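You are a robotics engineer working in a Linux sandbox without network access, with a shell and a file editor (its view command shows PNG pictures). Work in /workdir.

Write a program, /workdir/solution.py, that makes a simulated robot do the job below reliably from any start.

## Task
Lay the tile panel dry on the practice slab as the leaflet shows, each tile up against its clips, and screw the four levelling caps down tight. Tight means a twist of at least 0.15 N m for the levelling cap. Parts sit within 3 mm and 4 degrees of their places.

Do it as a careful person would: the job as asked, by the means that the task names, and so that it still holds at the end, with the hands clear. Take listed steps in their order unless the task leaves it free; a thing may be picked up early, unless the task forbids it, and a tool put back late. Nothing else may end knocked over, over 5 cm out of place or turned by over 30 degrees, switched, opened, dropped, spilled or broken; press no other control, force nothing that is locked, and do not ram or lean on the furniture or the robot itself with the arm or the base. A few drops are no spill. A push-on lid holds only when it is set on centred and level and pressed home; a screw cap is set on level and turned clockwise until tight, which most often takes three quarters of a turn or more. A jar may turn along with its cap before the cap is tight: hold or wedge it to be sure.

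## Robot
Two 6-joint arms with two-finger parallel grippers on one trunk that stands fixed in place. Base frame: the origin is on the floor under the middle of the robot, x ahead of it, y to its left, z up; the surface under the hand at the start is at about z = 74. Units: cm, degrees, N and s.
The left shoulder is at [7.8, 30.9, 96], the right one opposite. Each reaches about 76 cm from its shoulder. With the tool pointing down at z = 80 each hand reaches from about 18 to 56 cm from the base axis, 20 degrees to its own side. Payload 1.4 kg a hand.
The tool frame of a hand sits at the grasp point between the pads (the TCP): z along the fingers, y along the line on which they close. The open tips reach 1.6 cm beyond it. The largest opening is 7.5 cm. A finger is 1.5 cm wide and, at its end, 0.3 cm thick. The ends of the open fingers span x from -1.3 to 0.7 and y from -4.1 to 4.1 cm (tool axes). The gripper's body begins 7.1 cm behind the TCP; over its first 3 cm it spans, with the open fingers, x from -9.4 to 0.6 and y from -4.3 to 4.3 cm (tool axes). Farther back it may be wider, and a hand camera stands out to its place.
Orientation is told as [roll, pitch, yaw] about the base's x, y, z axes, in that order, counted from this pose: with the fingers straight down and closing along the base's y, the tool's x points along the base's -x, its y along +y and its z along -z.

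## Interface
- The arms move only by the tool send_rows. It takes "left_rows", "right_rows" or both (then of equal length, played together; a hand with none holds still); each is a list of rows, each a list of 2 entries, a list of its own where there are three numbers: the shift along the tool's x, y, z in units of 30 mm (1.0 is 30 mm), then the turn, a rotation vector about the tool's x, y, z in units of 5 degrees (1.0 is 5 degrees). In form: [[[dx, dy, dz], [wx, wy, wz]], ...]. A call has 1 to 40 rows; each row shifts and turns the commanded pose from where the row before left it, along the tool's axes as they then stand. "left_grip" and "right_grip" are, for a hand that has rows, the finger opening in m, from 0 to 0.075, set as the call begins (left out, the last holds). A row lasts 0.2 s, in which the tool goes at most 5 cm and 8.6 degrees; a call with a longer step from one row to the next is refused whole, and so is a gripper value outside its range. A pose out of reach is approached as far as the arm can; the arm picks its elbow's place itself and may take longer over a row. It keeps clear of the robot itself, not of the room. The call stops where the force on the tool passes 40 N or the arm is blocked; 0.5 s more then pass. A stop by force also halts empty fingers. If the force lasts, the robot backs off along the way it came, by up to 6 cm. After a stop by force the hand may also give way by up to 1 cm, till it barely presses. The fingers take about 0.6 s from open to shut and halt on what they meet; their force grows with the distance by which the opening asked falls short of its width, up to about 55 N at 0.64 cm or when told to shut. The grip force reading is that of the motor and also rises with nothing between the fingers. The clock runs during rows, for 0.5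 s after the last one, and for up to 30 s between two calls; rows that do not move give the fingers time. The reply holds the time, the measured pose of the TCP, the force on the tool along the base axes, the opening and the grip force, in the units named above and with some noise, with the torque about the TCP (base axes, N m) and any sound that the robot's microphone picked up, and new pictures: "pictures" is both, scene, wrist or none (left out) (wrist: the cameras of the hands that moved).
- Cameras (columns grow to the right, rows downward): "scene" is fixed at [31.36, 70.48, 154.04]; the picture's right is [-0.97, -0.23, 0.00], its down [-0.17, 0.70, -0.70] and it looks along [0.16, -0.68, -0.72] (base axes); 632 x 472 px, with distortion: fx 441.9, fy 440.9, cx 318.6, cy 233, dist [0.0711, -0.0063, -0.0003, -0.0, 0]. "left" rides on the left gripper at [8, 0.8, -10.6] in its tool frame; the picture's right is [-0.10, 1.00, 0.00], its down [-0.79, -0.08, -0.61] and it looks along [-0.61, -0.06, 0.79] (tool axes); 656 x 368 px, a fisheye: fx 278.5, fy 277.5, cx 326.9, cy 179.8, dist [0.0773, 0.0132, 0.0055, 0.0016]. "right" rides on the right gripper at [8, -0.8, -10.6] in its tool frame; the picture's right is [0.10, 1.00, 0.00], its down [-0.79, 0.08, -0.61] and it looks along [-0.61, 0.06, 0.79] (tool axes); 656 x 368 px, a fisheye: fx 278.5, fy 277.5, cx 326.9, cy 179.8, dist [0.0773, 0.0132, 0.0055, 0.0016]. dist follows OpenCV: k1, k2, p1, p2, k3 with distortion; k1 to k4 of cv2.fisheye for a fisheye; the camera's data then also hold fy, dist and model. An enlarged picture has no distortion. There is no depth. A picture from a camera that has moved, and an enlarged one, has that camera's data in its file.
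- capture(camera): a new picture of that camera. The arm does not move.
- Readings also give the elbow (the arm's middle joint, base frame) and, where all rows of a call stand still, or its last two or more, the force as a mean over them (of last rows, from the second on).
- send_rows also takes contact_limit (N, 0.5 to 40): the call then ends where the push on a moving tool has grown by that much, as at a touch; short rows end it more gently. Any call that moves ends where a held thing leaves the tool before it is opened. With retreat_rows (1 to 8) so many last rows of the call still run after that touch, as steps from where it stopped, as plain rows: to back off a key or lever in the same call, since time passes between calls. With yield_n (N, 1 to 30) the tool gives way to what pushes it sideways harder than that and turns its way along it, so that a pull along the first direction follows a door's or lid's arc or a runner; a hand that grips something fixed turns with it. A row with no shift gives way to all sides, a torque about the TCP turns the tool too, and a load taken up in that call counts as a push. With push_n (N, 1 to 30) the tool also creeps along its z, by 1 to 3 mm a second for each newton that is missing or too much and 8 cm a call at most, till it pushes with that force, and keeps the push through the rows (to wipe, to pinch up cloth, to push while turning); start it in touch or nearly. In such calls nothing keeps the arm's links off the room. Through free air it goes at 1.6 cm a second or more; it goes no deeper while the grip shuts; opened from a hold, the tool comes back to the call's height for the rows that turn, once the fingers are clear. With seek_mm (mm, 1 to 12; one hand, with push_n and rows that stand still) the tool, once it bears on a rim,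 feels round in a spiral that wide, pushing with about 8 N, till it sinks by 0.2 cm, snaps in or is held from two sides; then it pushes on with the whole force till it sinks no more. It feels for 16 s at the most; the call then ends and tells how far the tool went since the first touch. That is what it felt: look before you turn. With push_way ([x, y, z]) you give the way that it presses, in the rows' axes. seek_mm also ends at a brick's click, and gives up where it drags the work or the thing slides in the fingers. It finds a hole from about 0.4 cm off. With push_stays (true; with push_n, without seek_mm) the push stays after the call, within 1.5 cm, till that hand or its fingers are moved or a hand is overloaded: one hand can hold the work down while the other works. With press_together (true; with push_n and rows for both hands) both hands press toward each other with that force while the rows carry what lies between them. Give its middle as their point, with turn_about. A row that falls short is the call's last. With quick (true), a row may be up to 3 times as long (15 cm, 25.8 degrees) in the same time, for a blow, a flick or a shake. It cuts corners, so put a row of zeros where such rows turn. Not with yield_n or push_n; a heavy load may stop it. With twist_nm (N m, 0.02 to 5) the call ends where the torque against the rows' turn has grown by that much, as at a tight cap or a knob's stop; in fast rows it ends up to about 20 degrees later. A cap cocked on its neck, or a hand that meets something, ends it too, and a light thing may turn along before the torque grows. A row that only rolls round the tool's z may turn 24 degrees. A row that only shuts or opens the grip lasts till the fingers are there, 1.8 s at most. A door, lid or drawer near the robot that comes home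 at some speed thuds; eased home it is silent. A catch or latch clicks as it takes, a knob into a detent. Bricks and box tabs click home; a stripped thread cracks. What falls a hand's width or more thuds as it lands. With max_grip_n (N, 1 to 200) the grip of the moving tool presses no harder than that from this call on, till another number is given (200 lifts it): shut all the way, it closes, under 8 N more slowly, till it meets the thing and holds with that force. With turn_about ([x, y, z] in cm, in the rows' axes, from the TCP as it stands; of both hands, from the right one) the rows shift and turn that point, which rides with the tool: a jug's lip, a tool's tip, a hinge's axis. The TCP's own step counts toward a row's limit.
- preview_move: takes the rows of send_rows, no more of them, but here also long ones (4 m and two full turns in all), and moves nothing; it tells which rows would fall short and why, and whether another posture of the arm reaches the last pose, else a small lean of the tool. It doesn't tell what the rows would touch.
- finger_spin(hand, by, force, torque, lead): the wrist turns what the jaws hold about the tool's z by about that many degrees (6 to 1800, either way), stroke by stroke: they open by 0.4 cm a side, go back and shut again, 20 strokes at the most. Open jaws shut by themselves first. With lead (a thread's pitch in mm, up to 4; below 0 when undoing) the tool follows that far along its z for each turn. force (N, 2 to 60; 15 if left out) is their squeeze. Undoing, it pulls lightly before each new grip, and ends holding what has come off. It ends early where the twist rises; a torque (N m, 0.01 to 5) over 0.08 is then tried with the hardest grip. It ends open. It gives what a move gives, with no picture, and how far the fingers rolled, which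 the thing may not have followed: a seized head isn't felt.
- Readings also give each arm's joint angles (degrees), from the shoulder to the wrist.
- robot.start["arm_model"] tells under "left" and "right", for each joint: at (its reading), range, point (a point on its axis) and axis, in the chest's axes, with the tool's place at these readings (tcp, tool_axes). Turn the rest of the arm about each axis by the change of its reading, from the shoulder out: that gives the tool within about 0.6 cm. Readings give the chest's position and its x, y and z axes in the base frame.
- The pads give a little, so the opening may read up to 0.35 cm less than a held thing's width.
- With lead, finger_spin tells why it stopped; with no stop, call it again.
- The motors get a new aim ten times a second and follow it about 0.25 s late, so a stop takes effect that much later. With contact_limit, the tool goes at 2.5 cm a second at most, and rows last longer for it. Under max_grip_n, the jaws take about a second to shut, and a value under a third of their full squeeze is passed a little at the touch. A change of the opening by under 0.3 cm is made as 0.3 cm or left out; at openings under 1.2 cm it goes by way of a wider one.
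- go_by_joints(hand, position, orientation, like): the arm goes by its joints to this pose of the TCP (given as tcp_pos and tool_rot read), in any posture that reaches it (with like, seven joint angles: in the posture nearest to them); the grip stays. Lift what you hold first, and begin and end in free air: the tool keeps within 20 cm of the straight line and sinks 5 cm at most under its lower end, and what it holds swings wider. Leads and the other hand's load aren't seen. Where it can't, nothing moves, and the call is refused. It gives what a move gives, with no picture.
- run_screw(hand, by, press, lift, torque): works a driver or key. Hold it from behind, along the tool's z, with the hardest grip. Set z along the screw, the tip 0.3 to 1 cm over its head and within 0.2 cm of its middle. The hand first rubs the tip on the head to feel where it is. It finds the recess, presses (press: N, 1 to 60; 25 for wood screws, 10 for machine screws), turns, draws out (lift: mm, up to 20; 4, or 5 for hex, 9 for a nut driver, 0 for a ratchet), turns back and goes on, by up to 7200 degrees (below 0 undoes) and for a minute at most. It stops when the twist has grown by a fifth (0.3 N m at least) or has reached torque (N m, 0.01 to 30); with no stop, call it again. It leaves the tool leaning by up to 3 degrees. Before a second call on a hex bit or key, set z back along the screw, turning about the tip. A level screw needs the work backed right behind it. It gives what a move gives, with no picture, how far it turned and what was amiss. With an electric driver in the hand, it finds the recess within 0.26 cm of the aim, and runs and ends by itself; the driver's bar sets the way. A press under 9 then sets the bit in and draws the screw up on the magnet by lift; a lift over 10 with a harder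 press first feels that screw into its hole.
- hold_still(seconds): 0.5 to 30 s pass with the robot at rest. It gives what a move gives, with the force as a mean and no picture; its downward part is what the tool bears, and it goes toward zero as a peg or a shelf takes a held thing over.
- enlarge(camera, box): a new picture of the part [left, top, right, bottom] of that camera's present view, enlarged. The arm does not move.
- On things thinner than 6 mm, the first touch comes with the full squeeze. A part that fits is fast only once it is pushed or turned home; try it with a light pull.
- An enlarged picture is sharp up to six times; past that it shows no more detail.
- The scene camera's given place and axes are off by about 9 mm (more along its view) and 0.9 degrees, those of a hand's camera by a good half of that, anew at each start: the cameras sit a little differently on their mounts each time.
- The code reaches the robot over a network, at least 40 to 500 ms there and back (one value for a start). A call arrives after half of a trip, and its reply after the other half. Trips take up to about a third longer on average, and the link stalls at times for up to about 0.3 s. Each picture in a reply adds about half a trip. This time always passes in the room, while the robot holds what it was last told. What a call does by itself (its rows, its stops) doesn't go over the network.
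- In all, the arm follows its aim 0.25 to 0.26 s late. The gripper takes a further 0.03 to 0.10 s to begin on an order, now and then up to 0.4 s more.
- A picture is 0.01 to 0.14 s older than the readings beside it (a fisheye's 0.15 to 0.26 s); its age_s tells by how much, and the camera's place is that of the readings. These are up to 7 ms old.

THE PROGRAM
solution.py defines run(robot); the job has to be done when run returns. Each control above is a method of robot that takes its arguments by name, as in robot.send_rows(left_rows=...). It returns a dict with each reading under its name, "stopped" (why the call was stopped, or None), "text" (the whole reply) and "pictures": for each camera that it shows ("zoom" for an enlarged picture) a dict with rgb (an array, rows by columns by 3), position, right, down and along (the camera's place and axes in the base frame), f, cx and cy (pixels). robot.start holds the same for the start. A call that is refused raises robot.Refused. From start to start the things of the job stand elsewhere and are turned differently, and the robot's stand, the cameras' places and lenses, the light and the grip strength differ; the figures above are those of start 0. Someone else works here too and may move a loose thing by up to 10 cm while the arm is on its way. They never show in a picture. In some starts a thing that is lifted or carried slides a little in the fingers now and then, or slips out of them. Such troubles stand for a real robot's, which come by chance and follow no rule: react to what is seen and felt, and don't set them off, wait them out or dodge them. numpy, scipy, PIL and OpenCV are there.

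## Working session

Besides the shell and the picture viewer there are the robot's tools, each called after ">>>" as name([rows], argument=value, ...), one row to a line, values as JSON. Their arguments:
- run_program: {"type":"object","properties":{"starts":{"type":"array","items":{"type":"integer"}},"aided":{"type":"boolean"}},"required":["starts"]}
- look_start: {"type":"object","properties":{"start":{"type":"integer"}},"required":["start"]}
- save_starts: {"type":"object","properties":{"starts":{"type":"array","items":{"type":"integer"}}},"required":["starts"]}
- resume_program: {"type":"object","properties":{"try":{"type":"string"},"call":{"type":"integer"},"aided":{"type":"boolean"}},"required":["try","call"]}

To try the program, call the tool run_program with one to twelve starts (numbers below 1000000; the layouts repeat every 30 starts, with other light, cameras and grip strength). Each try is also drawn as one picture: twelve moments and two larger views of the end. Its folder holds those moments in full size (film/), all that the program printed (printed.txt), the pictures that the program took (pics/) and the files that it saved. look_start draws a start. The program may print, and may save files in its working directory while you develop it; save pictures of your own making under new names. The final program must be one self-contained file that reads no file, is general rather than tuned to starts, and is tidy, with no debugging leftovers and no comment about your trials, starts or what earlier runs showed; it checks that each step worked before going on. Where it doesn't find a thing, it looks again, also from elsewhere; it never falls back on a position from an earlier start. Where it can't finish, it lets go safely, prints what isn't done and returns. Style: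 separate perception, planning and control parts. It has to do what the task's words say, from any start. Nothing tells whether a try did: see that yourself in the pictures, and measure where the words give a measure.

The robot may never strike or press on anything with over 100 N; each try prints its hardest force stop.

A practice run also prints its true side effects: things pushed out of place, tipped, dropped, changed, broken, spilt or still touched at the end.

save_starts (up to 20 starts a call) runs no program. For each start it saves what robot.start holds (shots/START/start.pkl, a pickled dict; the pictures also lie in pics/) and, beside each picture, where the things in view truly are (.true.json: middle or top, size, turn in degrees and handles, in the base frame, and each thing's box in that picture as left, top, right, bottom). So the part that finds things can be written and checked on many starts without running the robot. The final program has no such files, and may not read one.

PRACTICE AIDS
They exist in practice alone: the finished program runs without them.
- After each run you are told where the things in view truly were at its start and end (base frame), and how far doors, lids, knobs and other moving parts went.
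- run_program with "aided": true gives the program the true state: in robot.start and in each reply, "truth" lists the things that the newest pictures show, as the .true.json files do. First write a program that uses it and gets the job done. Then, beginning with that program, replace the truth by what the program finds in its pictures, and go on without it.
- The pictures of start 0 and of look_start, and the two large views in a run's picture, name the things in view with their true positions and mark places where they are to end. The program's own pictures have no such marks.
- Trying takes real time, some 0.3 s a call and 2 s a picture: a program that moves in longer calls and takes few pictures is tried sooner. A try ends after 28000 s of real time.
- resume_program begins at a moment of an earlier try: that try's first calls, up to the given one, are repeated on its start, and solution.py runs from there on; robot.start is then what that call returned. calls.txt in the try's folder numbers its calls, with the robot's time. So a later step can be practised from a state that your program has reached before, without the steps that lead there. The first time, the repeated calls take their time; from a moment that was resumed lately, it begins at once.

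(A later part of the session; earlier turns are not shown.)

>>> run_program(starts=[240,243,245,247,249,251,254,256,258,261,264,268])

```text
start 240: the program ran to its end; ended at 2048 s after 986 calls; force stops 0; side effects: none; picture: runs/025_start240/film.png
truly, at the start (base frame, cm): black brick tile middle [42.3, -33.3, 75.7], turned -1.0 degrees; white brick tile middle [44.3, 30.4, 75.7], turned -1.0 degrees; white brick tile middle [57.1, 38.3, 75.7], turned 1.0 degrees; white brick tile middle [39.3, -42.2, 75.7], turned -36.0 degrees; green brick tile middle [44.4, 38.4, 75.7], turned -1.0 degrees; green brick tile middle [38.7, 19.8, 75.7], turned -86.0 degrees; white brick tile middle [56.9, 22.3, 75.7], turned -3.0 degrees; green brick tile middle [57.0, 30.3, 75.7], turned -1.0 degrees; green brick tile middle [42.1, -25.3, 75.7], turned 3.0 degrees; levelling clip middle [52.3, -24.4, 76.8], turned 1.0 degrees; levelling clip middle [52.4, -30.2, 76.8], turned 1.0 degrees; levelling clip middle [52.5, -35.9, 76.8], turned 1.0 degrees; levelling clip middle [50.8, -44.4, 76.8], turned 74.0 degrees; edge trim middle [61.7, -43.9, 75.9], turned -173.0 degrees; edge trim middle [65.0, -32.8, 75.9], turned 1.0 degrees; levelling cap middle [67.1, 39.1, 76.9], turned -91.0 degrees
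truly, at the end (base frame, cm): black brick tile middle [55.0, -1.0, 76.7], turned 90.0 degrees; white brick tile middle [60.5, -1.1, 76.7], turned -90.0 degrees; white brick tile middle [55.0, 9.4, 76.7], turned -90.0 degrees; white brick tile middle [55.0, -11.3, 76.7], turned -90.0 degrees; green brick tile middle [60.4, 9.3, 76.7], turned 89.0 degrees; green brick tile middle [49.6, -11.4, 76.7], turned -89.0 degrees; white brick tile middle [49.6, -0.9, 76.7], turned -90.0 degrees; green brick tile middle [49.6, 9.4, 76.7], turned -91.0 degrees; green brick tile middle [60.4, -11.4, 76.7], turned -90.0 degrees; edge trim middle [55.1, 14.9, 76.5], turned 90.0 degrees; edge trim middle [55.1, -17.0, 76.5], turned -90.0 degrees; levelling cap middle [52.3, -6.2, 78.9], turned -118.0 degrees; levelling cap middle [57.7, 4.2, 78.9], turned -95.0 degrees; levelling cap middle [57.7, -6.2, 78.9], turned -122.0 degrees; levelling cap middle [52.3, 4.2, 78.9], turned -93.0 degrees; clip board middle [52.0, -33.1, 74.6], turned -89.0 degrees
The panel is laid and its caps are tight.
END #986 t 2048 real 2438 cpu 105

start 243: the program ran to its end; ended at 1795 s after 846 calls; force stops 0; side effects: none; picture: runs/025_start243/film.png
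truly, at the start (base frame, cm): black brick tile middle [36.6, -28.4, 75.7], turned -2.0 degrees; white brick tile middle [38.0, 36.0, 75.7], turned 0.0 degrees; white brick tile middle [50.7, 44.0, 75.7], turned 2.0 degrees; white brick tile middle [38.2, -40.5, 75.6], turned -112.0 degrees; green brick tile middle [38.0, 44.0, 75.7], turned 0.0 degrees; green brick tile middle [38.0, 28.0, 75.7], turned 2.0 degrees; white brick tile middle [50.7, 28.0, 75.7], turned -2.0 degrees; green brick tile middle [50.7, 36.0, 75.7], turned 0.0 degrees; green brick tile middle [36.5, -20.4, 75.7], turned 2.0 degrees; levelling clip middle [49.4, -18.6, 76.8], turned -161.0 degrees; levelling clip middle [45.6, -23.9, 76.8], turned 87.0 degrees; levelling clip middle [46.8, -31.2, 76.8], turned 0.0 degrees; levelling clip middle [46.8, -37.0, 76.8], turned 0.0 degrees; edge trim middle [52.4, -37.3, 75.9], turned 2.0 degrees; edge trim middle [59.3, -28.3, 75.9], turned 0.0 degrees; levelling cap middle [60.7, 45.0, 76.9], turned -90.0 degrees
truly, at the end (base frame, cm): black brick tile middle [50.0, 4.0, 76.7], turned 90.0 degrees; white brick tile middle [50.0, 14.4, 76.7], turned -89.0 degrees; white brick tile middle [55.4, 4.0, 76.7], turned -90.0 degrees; white brick tile middle [50.1, -6.4, 76.7], turned 91.0 degrees; green brick tile middle [55.4, 14.4, 76.7], turned 91.0 degrees; green brick tile middle [44.6, -6.3, 76.7], turned -90.0 degrees; white brick tile middle [44.6, 4.0, 76.7], turned -89.0 degrees; green brick tile middle [44.7, 14.4, 76.7], turned -91.0 degrees; green brick tile middle [55.4, -6.4, 76.7], turned 91.0 degrees; edge trim middle [50.1, 20.0, 76.5], turned 90.0 degrees; edge trim middle [50.1, -12.0, 76.5], turned -90.0 degrees; levelling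 cap middle [52.7, 9.2, 78.9], turned -105.0 degrees; levelling cap middle [52.7, -1.2, 78.9], turned -111.0 degrees; levelling cap middle [47.3, 9.2, 78.9], turned -91.0 degrees; levelling cap middle [47.3, -1.2, 78.9], turned 84.0 degrees; tile board middle [47.7, 36.0, 74.6], turned -90.0 degrees
The panel is laid and its caps are tight.
END #846 t 1795 real 2216 cpu 90

start 245: the program ran to its end; ended at 1793 s after 840 calls; force stops 0; side effects: none; picture: runs/025_start245/film.png
truly, at the start (base frame, cm): black brick tile middle [38.2, -34.5, 75.7], turned 3.0 degrees; white brick tile middle [40.8, 30.7, 75.7], turned 0.0 degrees; white brick tile middle [53.6, 38.6, 75.7], turned 2.0 degrees; white brick tile middle [38.9, -42.4, 75.7], turned 3.0 degrees; green brick tile middle [40.9, 38.7, 75.7], turned 0.0 degrees; green brick tile middle [40.7, 22.7, 75.7], turned 2.0 degrees; white brick tile middle [52.2, 20.8, 75.7], turned 177.0 degrees; green brick tile middle [53.5, 30.6, 75.7], turned 0.0 degrees; green brick tile middle [37.5, -26.5, 75.7], turned 7.0 degrees; levelling clip middle [47.9, -23.6, 76.8], turned -36.0 degrees; levelling clip middle [48.1, -30.6, 76.8], turned 5.0 degrees; levelling clip middle [50.2, -35.6, 76.8], turned 58.0 degrees; levelling clip middle [52.2, -44.4, 76.8], turned -165.0 degrees; edge trim middle [55.3, -32.9, 75.9], turned 5.0 degrees; edge trim middle [60.8, -32.4, 75.9], turned 5.0 degrees; levelling cap middle [63.6, 39.5, 76.9], turned -90.0 degrees
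truly, at the end (base frame, cm): black brick tile middle [50.0, -1.0, 76.7], turned 90.0 degrees; white brick tile middle [55.4, -1.0, 76.7], turned -90.0 degrees; white brick tile middle [49.9, 9.4, 76.7], turned -89.0 degrees; white brick tile middle [50.0, -11.4, 76.7], turned 90.0 degrees; green brick tile middle [55.4, 9.3, 76.7], turned -91.0 degrees; green brick tile middle [44.7, 9.4, 76.7], turned -91.0 degrees; white brick tile middle [44.6, -1.0, 76.7], turned 91.0 degrees; green brick tile middle [44.5, -11.3, 76.7], turned -90.0 degrees; green brick tile middle [55.3, -11.4, 76.7], turned 90.0 degrees; edge trim middle [50.1, 15.0, 76.5], turned 90.0 degrees; edge trim middle [50.1, -16.9, 76.5], turned -90.0 degrees; levelling cap middle [47.3, 4.2, 78.9], turned -107.0 degrees; levelling cap middle [47.3, -6.2, 78.9], turned -116.0 degrees; levelling cap middle [52.7, -6.2, 78.9], turned -103.0 degrees; levelling cap middle [52.7, 4.2, 78.9], turned -111.0 degrees; clip board middle [47.9, -33.6, 74.6], turned -85.0 degrees
The panel is laid and its caps are tight.
END #840 t 1793 real 2156 cpu 87

start 247: the program ran to its end; ended at 2198 s after 1080 calls; force stops 0; side effects: none; picture: runs/025_start247/film.png
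truly, at the start (base frame, cm): black brick tile middle [42.6, -32.6, 75.7], turned -3.0 degrees; white brick tile middle [44.3, 31.0, 75.7], turned 0.0 degrees; white brick tile middle [57.0, 39.0, 75.7], turned 2.0 degrees; white brick tile middle [36.6, -43.4, 75.7], turned 127.0 degrees; green brick tile middle [44.3, 39.0, 75.7], turned 0.0 degrees; green brick tile middle [42.3, 24.0, 75.7], turned -4.0 degrees; white brick tile middle [57.0, 23.0, 75.7], turned -2.0 degrees; green brick tile middle [57.0, 31.0, 75.7], turned 0.0 degrees; green brick tile middle [42.6, -24.6, 75.7], turned 1.0 degrees; levelling clip middle [52.8, -24.0, 76.8], turned -1.0 degrees; levelling clip middle [54.1, -29.5, 76.8], turned 87.0 degrees; levelling clip middle [52.7, -35.6, 76.8], turned -1.0 degrees; levelling clip middle [46.6, -43.2, 76.8], turned 10.0 degrees; edge trim middle [62.1, -35.1, 75.9], turned 4.0 degrees; edge trim middle [65.3, -32.8, 75.9], turned -1.0 degrees; levelling cap middle [67.0, 40.0, 76.9], turned -90.0 degrees
truly, at the end (base frame, cm): black brick tile middle [55.0, -1.0, 76.7], turned 90.0 degrees; white brick tile middle [49.6, -1.0, 76.7], turned -90.0 degrees; white brick tile middle [60.4, -1.1, 76.7], turned -90.0 degrees; white brick tile middle [55.0, -11.4, 76.7], turned -89.0 degrees; green brick tile middle [60.4, 9.3, 76.7], turned -90.0 degrees; green brick tile middle [49.7, -11.4, 76.7], turned -89.0 degrees; white brick tile middle [55.0, 9.4, 76.7], turned -90.0 degrees; green brick tile middle [49.7, 9.4, 76.7], turned -91.0 degrees; green brick tile middle [60.3, -11.5, 76.7], turned -91.0 degrees; edge trim middle [55.1, 15.0, 76.5], turned 90.0 degrees; edge trim middle [55.1, -17.0, 76.5], turned -90.0 degrees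; levelling cap middle [52.3, 4.2, 78.9], turned -113.0 degrees; levelling cap middle [52.3, -6.2, 78.9], turned 70.0 degrees; levelling cap middle [57.7, 4.2, 78.9], turned -91.0 degrees; levelling cap middle [57.7, -6.2, 78.9], turned -109.0 degrees; clip board middle [52.3, -32.7, 74.6], turned -91.0 degrees
The panel is laid and its caps are tight.
END #1080 t 2198 real 2650 cpu 136

start 249: the program ran to its end; ended at 1994 s after 955 calls; force stops 0; side effects: none; picture: runs/025_start249/film.png
truly, at the start (base frame, cm): black brick tile middle [38.3, -45.7, 75.7], turned -1.0 degrees; white brick tile middle [39.1, 19.7, 75.7], turned 2.0 degrees; white brick tile middle [51.5, 28.1, 75.7], turned 4.0 degrees; white brick tile middle [33.2, -53.3, 75.7], turned -7.0 degrees; green brick tile middle [38.8, 27.7, 75.7], turned 2.0 degrees; green brick tile middle [37.5, 11.1, 75.7], turned -4.0 degrees; white brick tile middle [52.0, 12.1, 75.7], turned 0.0 degrees; green brick tile middle [51.8, 20.1, 75.7], turned 2.0 degrees; green brick tile middle [38.1, -37.7, 75.7], turned 3.0 degrees; levelling clip middle [50.4, -35.1, 76.8], turned -62.0 degrees; levelling clip middle [48.4, -42.6, 76.8], turned 1.0 degrees; levelling clip middle [48.5, -48.4, 76.8], turned 1.0 degrees; levelling clip middle [48.6, -54.2, 76.8], turned 1.0 degrees; edge trim middle [55.5, -45.4, 75.9], turned 1.0 degrees; edge trim middle [61.0, -45.3, 75.9], turned 1.0 degrees; levelling cap middle [61.5, 29.4, 76.9], turned -88.0 degrees
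truly, at the end (base frame, cm): black brick tile middle [50.0, -11.0, 76.7], turned 90.0 degrees; white brick tile middle [55.4, -11.0, 76.7], turned 90.0 degrees; white brick tile middle [44.6, -11.0, 76.7], turned -90.0 degrees; white brick tile middle [50.0, -0.6, 76.7], turned 90.0 degrees; green brick tile middle [44.8, -0.5, 76.7], turned -91.0 degrees; green brick tile middle [55.3, -21.4, 76.7], turned 89.0 degrees; white brick tile middle [50.0, -21.4, 76.7], turned 90.0 degrees; green brick tile middle [44.6, -21.3, 76.7], turned -89.0 degrees; green brick tile middle [55.2, -0.6, 76.7], turned 92.0 degrees; levelling clip middle [52.7, -16.2, 77.5], turned -92.0 degrees; levelling clip middle [47.3, -5.8, 77.5], turned 88.0 degrees; levelling clip middle [47.3, -16.2, 77.5], turned 88.0 degrees; edge trim middle [49.9, 5.0, 76.5], turned 90.0 degrees; edge trim middle [50.1, -27.0, 76.5], turned 90.0 degrees; levelling cap middle [52.7, -5.8, 78.9], turned -124.0 degrees; levelling cap middle [52.7, -16.2, 78.9], turned -161.0 degrees
The panel is laid and its caps are tight.
END #955 t 1994 real 2329 cpu 142

start 251: the program ran to its end; ended at 863 s after 537 calls; force stops 0; side effects: none; picture: runs/025_start251/film.png
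truly, at the start (base frame, cm): black brick tile middle [32.3, -27.7, 75.7], turned -6.0 degrees; white brick tile middle [34.3, 36.0, 75.7], turned 0.0 degrees; white brick tile middle [47.0, 44.0, 75.7], turned 2.0 degrees; white brick tile middle [30.0, -38.8, 75.7], turned -104.0 degrees; green brick tile middle [34.3, 44.0, 75.7], turned 0.0 degrees; green brick tile middle [26.4, 24.6, 75.3], turned -92.0 degrees; white brick tile middle [47.0, 28.0, 75.7], turned -2.0 degrees; green brick tile middle [47.0, 36.0, 75.7], turned 0.0 degrees; green brick tile middle [32.9, -19.8, 75.7], turned -2.0 degrees; levelling clip middle [43.1, -19.8, 76.8], turned -4.0 degrees; levelling clip middle [41.4, -24.7, 76.8], turned -93.0 degrees; levelling clip middle [42.3, -31.4, 76.8], turned -4.0 degrees; levelling clip middle [40.0, -39.7, 76.8], turned -149.0 degrees; edge trim middle [49.5, -29.0, 75.9], turned -4.0 degrees; edge trim middle [54.9, -29.4, 75.9], turned -4.0 degrees; levelling cap middle [57.0, 45.0, 76.9], turned -90.0 degrees
truly, at the end (base frame, cm): black brick tile middle [45.0, 4.0, 76.7], turned 90.0 degrees; white brick tile middle [45.0, 14.4, 76.7], turned -89.0 degrees; white brick tile middle [45.1, -6.3, 76.7], turned -90.0 degrees; white brick tile middle [30.0, -38.8, 75.7], turned -104.0 degrees; green brick tile middle [50.3, 14.3, 76.7], turned -90.0 degrees; green brick tile middle [28.9, 23.7, 75.5], turned -98.0 degrees; white brick tile middle [50.4, 4.0, 76.7], turned -90.0 degrees; green brick tile middle [39.8, 14.3, 76.7], turned -90.0 degrees; green brick tile middle [50.3, -6.3, 76.7], turned 90.0 degrees; levelling clip middle [42.3, -1.2, 77.5], turned 90.0 degrees; levelling clip middle [47.7, 9.2, 77.5], turned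 -90.0 degrees; levelling clip middle [42.4, 9.1, 77.5], turned 90.0 degrees; levelling clip middle [47.7, -1.1, 77.5], turned -90.0 degrees; edge trim middle [45.1, 20.0, 76.5], turned -90.0 degrees; edge trim middle [45.1, -11.9, 76.5], turned -90.0 degrees; levelling cap middle [57.0, 45.0, 76.9], turned -90.0 degrees
; the green tile in the near row at y = -10 is not in place; the cap at x = 3, y = 5 is not in place; the cap at x = 3, y = -5 is not in place; the cap at x = -3, y = 5 is not in place; the cap at x = -3, y = -5 is not in place.
END #528 t 863 real 984 cpu 81

start 254: the program ran to its end; ended at 2116 s after 806 calls; force stops 0; side effects: none; picture: runs/025_start254/film.png
truly, at the start (base frame, cm): black brick tile middle [29.9, -43.8, 75.7], turned 3.0 degrees; white brick tile middle [36.2, 20.6, 75.7], turned -1.0 degrees; white brick tile middle [48.9, 28.5, 75.7], turned 1.0 degrees; white brick tile middle [34.1, -54.5, 75.7], turned -164.0 degrees; green brick tile middle [36.2, 28.6, 75.7], turned -1.0 degrees; green brick tile middle [36.1, 12.6, 75.7], turned 1.0 degrees; white brick tile middle [48.8, 12.5, 75.7], turned -3.0 degrees; green brick tile middle [48.9, 20.5, 75.7], turned -1.0 degrees; green brick tile middle [29.8, -33.8, 75.7], turned 167.0 degrees; levelling clip middle [39.9, -33.3, 76.8], turned 149.0 degrees; levelling clip middle [40.9, -39.3, 76.8], turned 25.0 degrees; levelling clip middle [38.3, -46.6, 76.8], turned 80.0 degrees; levelling clip middle [45.0, -56.2, 76.3], turned -90.0 degrees; edge trim middle [50.1, -43.5, 75.9], turned 0.0 degrees; edge trim middle [57.1, -51.5, 75.9], turned 6.0 degrees; levelling cap middle [59.0, 29.4, 76.9], turned -91.0 degrees
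truly, at the end (base frame, cm): black brick tile middle [45.0, -11.0, 76.7], turned 90.0 degrees; white brick tile middle [39.6, -11.0, 76.7], turned -90.0 degrees; white brick tile middle [45.0, -0.6, 76.7], turned -90.0 degrees; white brick tile middle [45.0, -21.4, 76.7], turned -90.0 degrees; green brick tile middle [39.7, -21.4, 76.7], turned -89.0 degrees; green brick tile middle [50.5, -0.6, 76.7], turned 91.0 degrees; white brick tile middle [50.4, -11.0, 76.7], turned 90.0 degrees; green brick tile middle [39.7, -0.6, 76.7], turned -91.0 degrees; green brick tile middle [50.3, -21.4, 76.7], turned -91.0 degrees; levelling clip middle [47.7, -16.2, 77.5], turned 88.0 degrees; levelling clip middle [42.3, -5.8, 77.5], turned 88.0 degrees; levelling clip middle [42.3, -16.2, 77.5], turned 88.0 degrees; edge trim middle [45.1, 5.0, 76.5], turned 90.0 degrees; edge trim middle [45.1, -27.0, 76.5], turned 90.0 degrees; levelling cap middle [42.3, -5.8, 78.9], turned -102.0 degrees; levelling cap middle [47.7, -5.8, 78.9], turned -115.0 degrees
The panel is laid and its caps are tight.
END #806 t 2116 real 2250 cpu 89

start 256: the program ran to its end; ended at 2092 s after 852 calls; force stops 0; side effects: none; picture: runs/025_start256/film.png
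truly, at the start (base frame, cm): black brick tile middle [34.3, -33.0, 75.7], turned -2.0 degrees; white brick tile middle [34.3, 31.0, 75.7], turned 0.0 degrees; white brick tile middle [47.0, 39.0, 75.7], turned 2.0 degrees; white brick tile middle [36.0, -44.7, 75.7], turned -60.0 degrees; green brick tile middle [34.3, 39.0, 75.7], turned 0.0 degrees; green brick tile middle [29.8, 22.6, 75.7], turned -161.0 degrees; white brick tile middle [47.0, 23.0, 75.7], turned -2.0 degrees; green brick tile middle [47.0, 31.0, 75.7], turned 0.0 degrees; green brick tile middle [34.3, -25.0, 75.7], turned 2.0 degrees; levelling clip middle [44.5, -24.3, 76.8], turned 0.0 degrees; levelling clip middle [44.5, -30.1, 76.8], turned 0.0 degrees; levelling clip middle [44.5, -35.9, 76.8], turned 0.0 degrees; levelling clip middle [44.5, -41.7, 76.8], turned 0.0 degrees; edge trim middle [51.5, -33.0, 75.9], turned 0.0 degrees; edge trim middle [58.1, -40.6, 75.9], turned -170.0 degrees; levelling cap middle [57.0, 40.0, 76.9], turned -90.0 degrees
truly, at the end (base frame, cm): black brick tile middle [45.0, -1.0, 76.7], turned 90.0 degrees; white brick tile middle [45.0, 9.4, 76.7], turned -90.0 degrees; white brick tile middle [50.4, -1.0, 76.7], turned -89.0 degrees; white brick tile middle [45.0, -11.4, 76.7], turned 90.0 degrees; green brick tile middle [50.3, 9.4, 76.7], turned -89.0 degrees; green brick tile middle [39.7, 9.4, 76.7], turned 90.0 degrees; white brick tile middle [39.7, -1.0, 76.7], turned -90.0 degrees; green brick tile middle [39.6, -11.3, 76.7], turned -90.0 degrees; green brick tile middle [50.3, -11.4, 76.7], turned 89.0 degrees; levelling clip middle [42.3, 4.2, 77.5], turned 88.0 degrees; edge trim middle [45.1, 14.9, 76.5], turned -90.0 degrees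; edge trim middle [45.1, -17.0, 76.5], turned 90.0 degrees; levelling cap middle [47.7, -6.2, 78.9], turned -104.0 degrees; levelling cap middle [47.7, 4.2, 78.9], turned -112.0 degrees; levelling cap middle [42.3, -6.2, 78.9], turned -105.0 degrees; levelling cap middle [42.3, 4.2, 78.9], turned -103.0 degrees
The panel is laid and its caps are tight.
END #852 t 2092 real 2291 cpu 91

start 258: the program ran to its end; ended at 1961 s after 882 calls; force stops 0; side effects: none; picture: runs/025_start258/film.png
truly, at the start (base frame, cm): black brick tile middle [39.3, -28.0, 75.7], turned -2.0 degrees; white brick tile middle [41.0, 35.9, 75.7], turned -1.0 degrees; white brick tile middle [53.8, 43.7, 75.7], turned 1.0 degrees; white brick tile middle [39.3, -36.0, 75.7], turned -2.0 degrees; green brick tile middle [41.1, 43.9, 75.7], turned -1.0 degrees; green brick tile middle [40.8, 27.9, 75.7], turned 1.0 degrees; white brick tile middle [53.5, 27.7, 75.7], turned -3.0 degrees; green brick tile middle [53.7, 35.7, 75.7], turned -1.0 degrees; green brick tile middle [36.7, -20.1, 75.7], turned -1.0 degrees; levelling clip middle [49.5, -19.3, 76.8], turned 0.0 degrees; levelling clip middle [49.5, -25.1, 76.8], turned 0.0 degrees; levelling clip middle [49.5, -30.9, 76.8], turned 0.0 degrees; levelling clip middle [50.5, -40.9, 76.3], turned 28.0 degrees; edge trim middle [56.5, -28.0, 75.9], turned 0.0 degrees; edge trim middle [62.0, -28.0, 75.9], turned 0.0 degrees; levelling cap middle [63.8, 44.6, 76.9], turned -91.0 degrees
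truly, at the end (base frame, cm): black brick tile middle [50.0, 4.0, 76.7], turned 90.0 degrees; white brick tile middle [55.4, 3.9, 76.7], turned -90.0 degrees; white brick tile middle [50.0, 14.4, 76.7], turned -90.0 degrees; white brick tile middle [50.0, -6.4, 76.7], turned 90.0 degrees; green brick tile middle [44.7, -6.3, 76.7], turned -90.0 degrees; green brick tile middle [55.4, 14.4, 76.7], turned 90.0 degrees; white brick tile middle [44.6, 4.0, 76.7], turned -89.0 degrees; green brick tile middle [44.7, 14.4, 76.7], turned -90.0 degrees; green brick tile middle [55.3, -6.4, 76.7], turned 89.0 degrees; edge trim middle [50.1, 20.0, 76.5], turned -90.0 degrees; edge trim middle [49.9, -12.0, 76.5], turned -90.0 degrees; levelling cap middle [47.3, 9.2, 78.9], turned -103.0 degrees; levelling cap middle [52.7, -1.2, 78.9], turned -114.0 degrees; levelling cap middle [52.7, 9.2, 78.9], turned -134.0 degrees; levelling cap middle [47.3, -1.2, 78.9], turned 31.0 degrees; tile board middle [50.7, 35.8, 74.6], turned -91.0 degrees
The panel is laid and its caps are tight.
END #882 t 1961 real 2333 cpu 97

start 261: the program ran to its end; ended at 1953 s after 846 calls; force stops 0; side effects: none; picture: runs/025_start261/film.png
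truly, at the start (base frame, cm): black brick tile middle [37.9, -22.6, 75.7], turned -1.0 degrees; white brick tile middle [40.1, 39.9, 75.7], turned 1.0 degrees; white brick tile middle [52.6, 48.2, 75.7], turned 3.0 degrees; white brick tile middle [33.3, -29.3, 75.7], turned -177.0 degrees; green brick tile middle [39.9, 47.9, 75.7], turned 1.0 degrees; green brick tile middle [40.3, 31.9, 75.7], turned 3.0 degrees; white brick tile middle [53.0, 32.2, 75.7], turned -1.0 degrees; green brick tile middle [52.8, 40.2, 75.7], turned 1.0 degrees; green brick tile middle [34.1, -14.4, 75.7], turned 2.0 degrees; levelling clip middle [48.0, -13.7, 76.8], turned 1.0 degrees; levelling clip middle [48.1, -19.5, 76.8], turned 1.0 degrees; levelling clip middle [48.2, -25.3, 76.8], turned 1.0 degrees; levelling clip middle [52.0, -33.7, 76.8], turned -160.0 degrees; edge trim middle [55.1, -22.3, 75.9], turned 1.0 degrees; edge trim middle [60.6, -22.2, 75.9], turned 1.0 degrees; levelling cap middle [62.5, 49.5, 76.9], turned -89.0 degrees
truly, at the end (base frame, cm): black brick tile middle [50.0, 9.0, 76.7], turned 90.0 degrees; white brick tile middle [50.0, 19.4, 76.7], turned 91.0 degrees; white brick tile middle [50.0, -1.4, 76.7], turned -90.0 degrees; white brick tile middle [44.5, 9.0, 76.7], turned -90.0 degrees; green brick tile middle [55.3, 19.3, 76.7], turned 90.0 degrees; green brick tile middle [55.4, -1.4, 76.7], turned -90.0 degrees; white brick tile middle [55.3, 9.0, 76.7], turned -90.0 degrees; green brick tile middle [44.6, 19.4, 76.7], turned -90.0 degrees; green brick tile middle [44.6, -1.3, 76.7], turned 90.0 degrees; edge trim middle [50.1, 25.0, 76.5], turned -90.0 degrees; edge trim middle [50.1, -6.9, 76.5], turned -90.0 degrees; levelling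 cap middle [47.3, 3.9, 78.9], turned -114.0 degrees; levelling cap middle [52.7, 14.2, 78.9], turned -106.0 degrees; levelling cap middle [52.7, 3.8, 78.9], turned -120.0 degrees; levelling cap middle [47.3, 14.2, 78.9], turned -101.0 degrees; tile board middle [49.8, 40.2, 74.6], turned -89.0 degrees
The panel is laid and its caps are tight.
END #846 t 1953 real 2176 cpu 91

start 264: the program ran to its end; ended at 1997 s after 854 calls; force stops 0; side effects: none; picture: runs/025_start264/film.png
truly, at the start (base frame, cm): black brick tile middle [32.4, -28.8, 75.7], turned 0.0 degrees; white brick tile middle [34.3, 36.0, 75.7], turned 0.0 degrees; white brick tile middle [47.0, 44.0, 75.7], turned 2.0 degrees; white brick tile middle [26.7, -37.2, 75.7], turned -7.0 degrees; green brick tile middle [34.3, 44.0, 75.7], turned 0.0 degrees; green brick tile middle [34.3, 28.0, 75.7], turned 2.0 degrees; white brick tile middle [47.0, 28.0, 75.7], turned -2.0 degrees; green brick tile middle [47.0, 36.0, 75.7], turned 0.0 degrees; green brick tile middle [32.1, -20.8, 75.7], turned 4.0 degrees; levelling clip middle [45.0, -20.4, 76.8], turned 88.0 degrees; levelling clip middle [42.5, -25.5, 76.8], turned 2.0 degrees; levelling clip middle [45.3, -31.2, 76.8], turned -69.0 degrees; levelling clip middle [42.9, -37.1, 76.8], turned 2.0 degrees; edge trim middle [49.6, -28.2, 75.9], turned 2.0 degrees; edge trim middle [54.0, -34.9, 75.9], turned 10.0 degrees; levelling cap middle [57.0, 45.0, 76.9], turned -90.0 degrees
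truly, at the end (base frame, cm): black brick tile middle [45.0, 4.0, 76.7], turned 90.0 degrees; white brick tile middle [45.0, -6.3, 76.7], turned -90.0 degrees; white brick tile middle [45.0, 14.4, 76.7], turned -89.0 degrees; white brick tile middle [39.6, 4.0, 76.7], turned 90.0 degrees; green brick tile middle [50.4, 14.4, 76.7], turned -88.0 degrees; green brick tile middle [39.7, 14.4, 76.7], turned -91.0 degrees; white brick tile middle [50.4, 4.0, 76.7], turned -90.0 degrees; green brick tile middle [50.3, -6.4, 76.7], turned -90.0 degrees; green brick tile middle [39.7, -6.4, 76.7], turned 91.0 degrees; levelling clip middle [42.3, 9.2, 77.5], turned 88.0 degrees; edge trim middle [45.1, -11.9, 76.5], turned 90.0 degrees; edge trim middle [45.1, 20.0, 76.5], turned 90.0 degrees; levelling cap middle [42.3, 9.2, 78.9], turned -113.0 degrees; levelling cap middle [47.7, 9.2, 78.9], turned 147.0 degrees; levelling cap middle [47.7, -1.2, 78.9], turned 162.0 degrees; levelling cap middle [42.3, -1.2, 78.9], turned 110.0 degrees
The panel is laid and its caps are tight.
END #854 t 1997 real 2241 cpu 91

start 268: the program ran to its end; ended at 2201 s after 915 calls; force stops 0; side effects: none; picture: runs/025_start268/film.png
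truly, at the start (base frame, cm): black brick tile middle [37.7, -27.6, 75.7], turned 1.0 degrees; white brick tile middle [39.3, 36.0, 75.7], turned 0.0 degrees; white brick tile middle [52.0, 44.0, 75.7], turned 2.0 degrees; white brick tile middle [35.5, -37.8, 75.7], turned -114.0 degrees; green brick tile middle [39.3, 44.0, 75.7], turned 0.0 degrees; green brick tile middle [39.3, 28.0, 75.7], turned 2.0 degrees; white brick tile middle [52.0, 28.0, 75.7], turned -2.0 degrees; green brick tile middle [52.0, 36.0, 75.7], turned 0.0 degrees; green brick tile middle [37.5, -21.0, 75.7], turned -179.0 degrees; levelling clip middle [47.5, -18.5, 76.8], turned 3.0 degrees; levelling clip middle [47.8, -24.3, 76.8], turned 3.0 degrees; levelling clip middle [48.1, -30.1, 76.8], turned 3.0 degrees; levelling clip middle [49.1, -39.6, 76.5], turned -146.0 degrees; edge trim middle [54.9, -26.9, 75.9], turned 3.0 degrees; edge trim middle [61.9, -34.7, 75.9], turned 2.0 degrees; levelling cap middle [62.0, 45.0, 76.9], turned -90.0 degrees
truly, at the end (base frame, cm): black brick tile middle [50.0, 4.0, 76.7], turned 90.0 degrees; white brick tile middle [49.9, 14.4, 76.7], turned -89.0 degrees; white brick tile middle [55.4, 4.0, 76.7], turned -90.0 degrees; white brick tile middle [50.0, -6.3, 76.7], turned 91.0 degrees; green brick tile middle [44.7, 14.5, 76.7], turned -90.0 degrees; green brick tile middle [44.7, -6.4, 76.7], turned -89.0 degrees; white brick tile middle [44.6, 4.1, 76.7], turned -90.0 degrees; green brick tile middle [55.4, 14.3, 76.7], turned -91.0 degrees; green brick tile middle [55.3, -6.4, 76.7], turned -91.0 degrees; edge trim middle [50.1, 20.0, 76.5], turned 90.0 degrees; edge trim middle [49.9, -11.9, 76.5], turned -90.0 degrees; levelling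 cap middle [47.3, -1.2, 78.9], turned -118.0 degrees; levelling cap middle [52.7, 9.2, 78.9], turned -107.0 degrees; levelling cap middle [52.7, -1.1, 78.9], turned -112.0 degrees; levelling cap middle [47.3, 9.2, 78.9], turned -109.0 degrees; tile board middle [49.0, 36.0, 74.6], turned -90.0 degrees
The panel is laid and its caps are tight.
END #915 t 2200 real 2423 cpu 101
```

```bash
cd /workdir/runs/025_start251; grep -n "near row at y = 10" log.txt | head -2; awk '/near row at y = 10:/{f=1} f' log.txt | tail -n +18 | cut -c1-220 | head -110
```

```text
231:#407 the green tile in the near row at y = 10: left [ 2.1 32.1  0.6] yaw-0 t-0 r-0 cost 0.6 lean 0
   #437 inspect None [0.67] [-0.02 -0.02  0.08 -0.28 -0.5  -0.31] sd [0.05 0.01 0.04 0.35 0.23 0.41] True True
   #441 inspect -80 [0.7  0.94] [ 0.07 -0.03  0.05 -0.02 -0.37 -0.12] sd [0.01 0.02 0.03 0.24 0.26 0.11] True True
-- #441 t 740 real 905 cpu 73
   #444 hover credit 0.88 [-18.73  20.69  -0.79] True
#444 the green tile in the near row at y = -10: left [-19.   23.9   0.4] yaw88 t-14 r-21 cost 12.8 lean 21
   at 0 [-0.01 -0.18  0.1   0.81  0.24 -3.94]
   width 2.3 5.0
-- #448 t 756 real 918 cpu 74
#450 STOPPED in serve: out of reach
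-- #454 t 763 real 923 cpu 74
#456 STOPPED in serve: out of reach
-- #459 t 770 real 926 cpu 75
   refused
   refused
   refused
   refused
#460 STOPPED in serve: out of reach
   refused
   refused
   refused
   refused
-- #463 t 776 real 931 cpu 75
   refused
#465 STOPPED in serve: out of reach
-- #468 t 784 real 935 cpu 75
#470 STOPPED in serve: out of reach
-- #474 t 790 real 939 cpu 76
#476 STOPPED in serve: out of reach
-- #480 t 797 real 944 cpu 76
#482 STOPPED in serve: out of reach
-- #485 t 804 real 947 cpu 77
#487 STOPPED in serve: out of reach
-- #490 t 810 real 952 cpu 77
#492 STOPPED in serve: out of reach
-- #495 t 818 real 956 cpu 78
#497 STOPPED in serve: out of reach
-- #500 t 824 real 960 cpu 78
#502 STOPPED in serve: out of reach
-- #505 t 831 real 965 cpu 79
#507 STOPPED in serve: out of reach
-- #511 t 838 real 970 cpu 79
#513 STOPPED in serve: out of reach
-- #517 t 845 real 974 cpu 80
#519 STOPPED in serve: out of reach
-- #522 t 852 real 978 cpu 80
#524 STOPPED in serve: out of reach
Not done: the white tile in the near row at y = 0 is not in place; the green tile in the near row at y = -10 is not in place; the cap at x = 3, y = 5 is not in place; the cap at x = 3, y = -5 is not in place; the cap at 
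END #528 t 863 real 984 cpu 81
```

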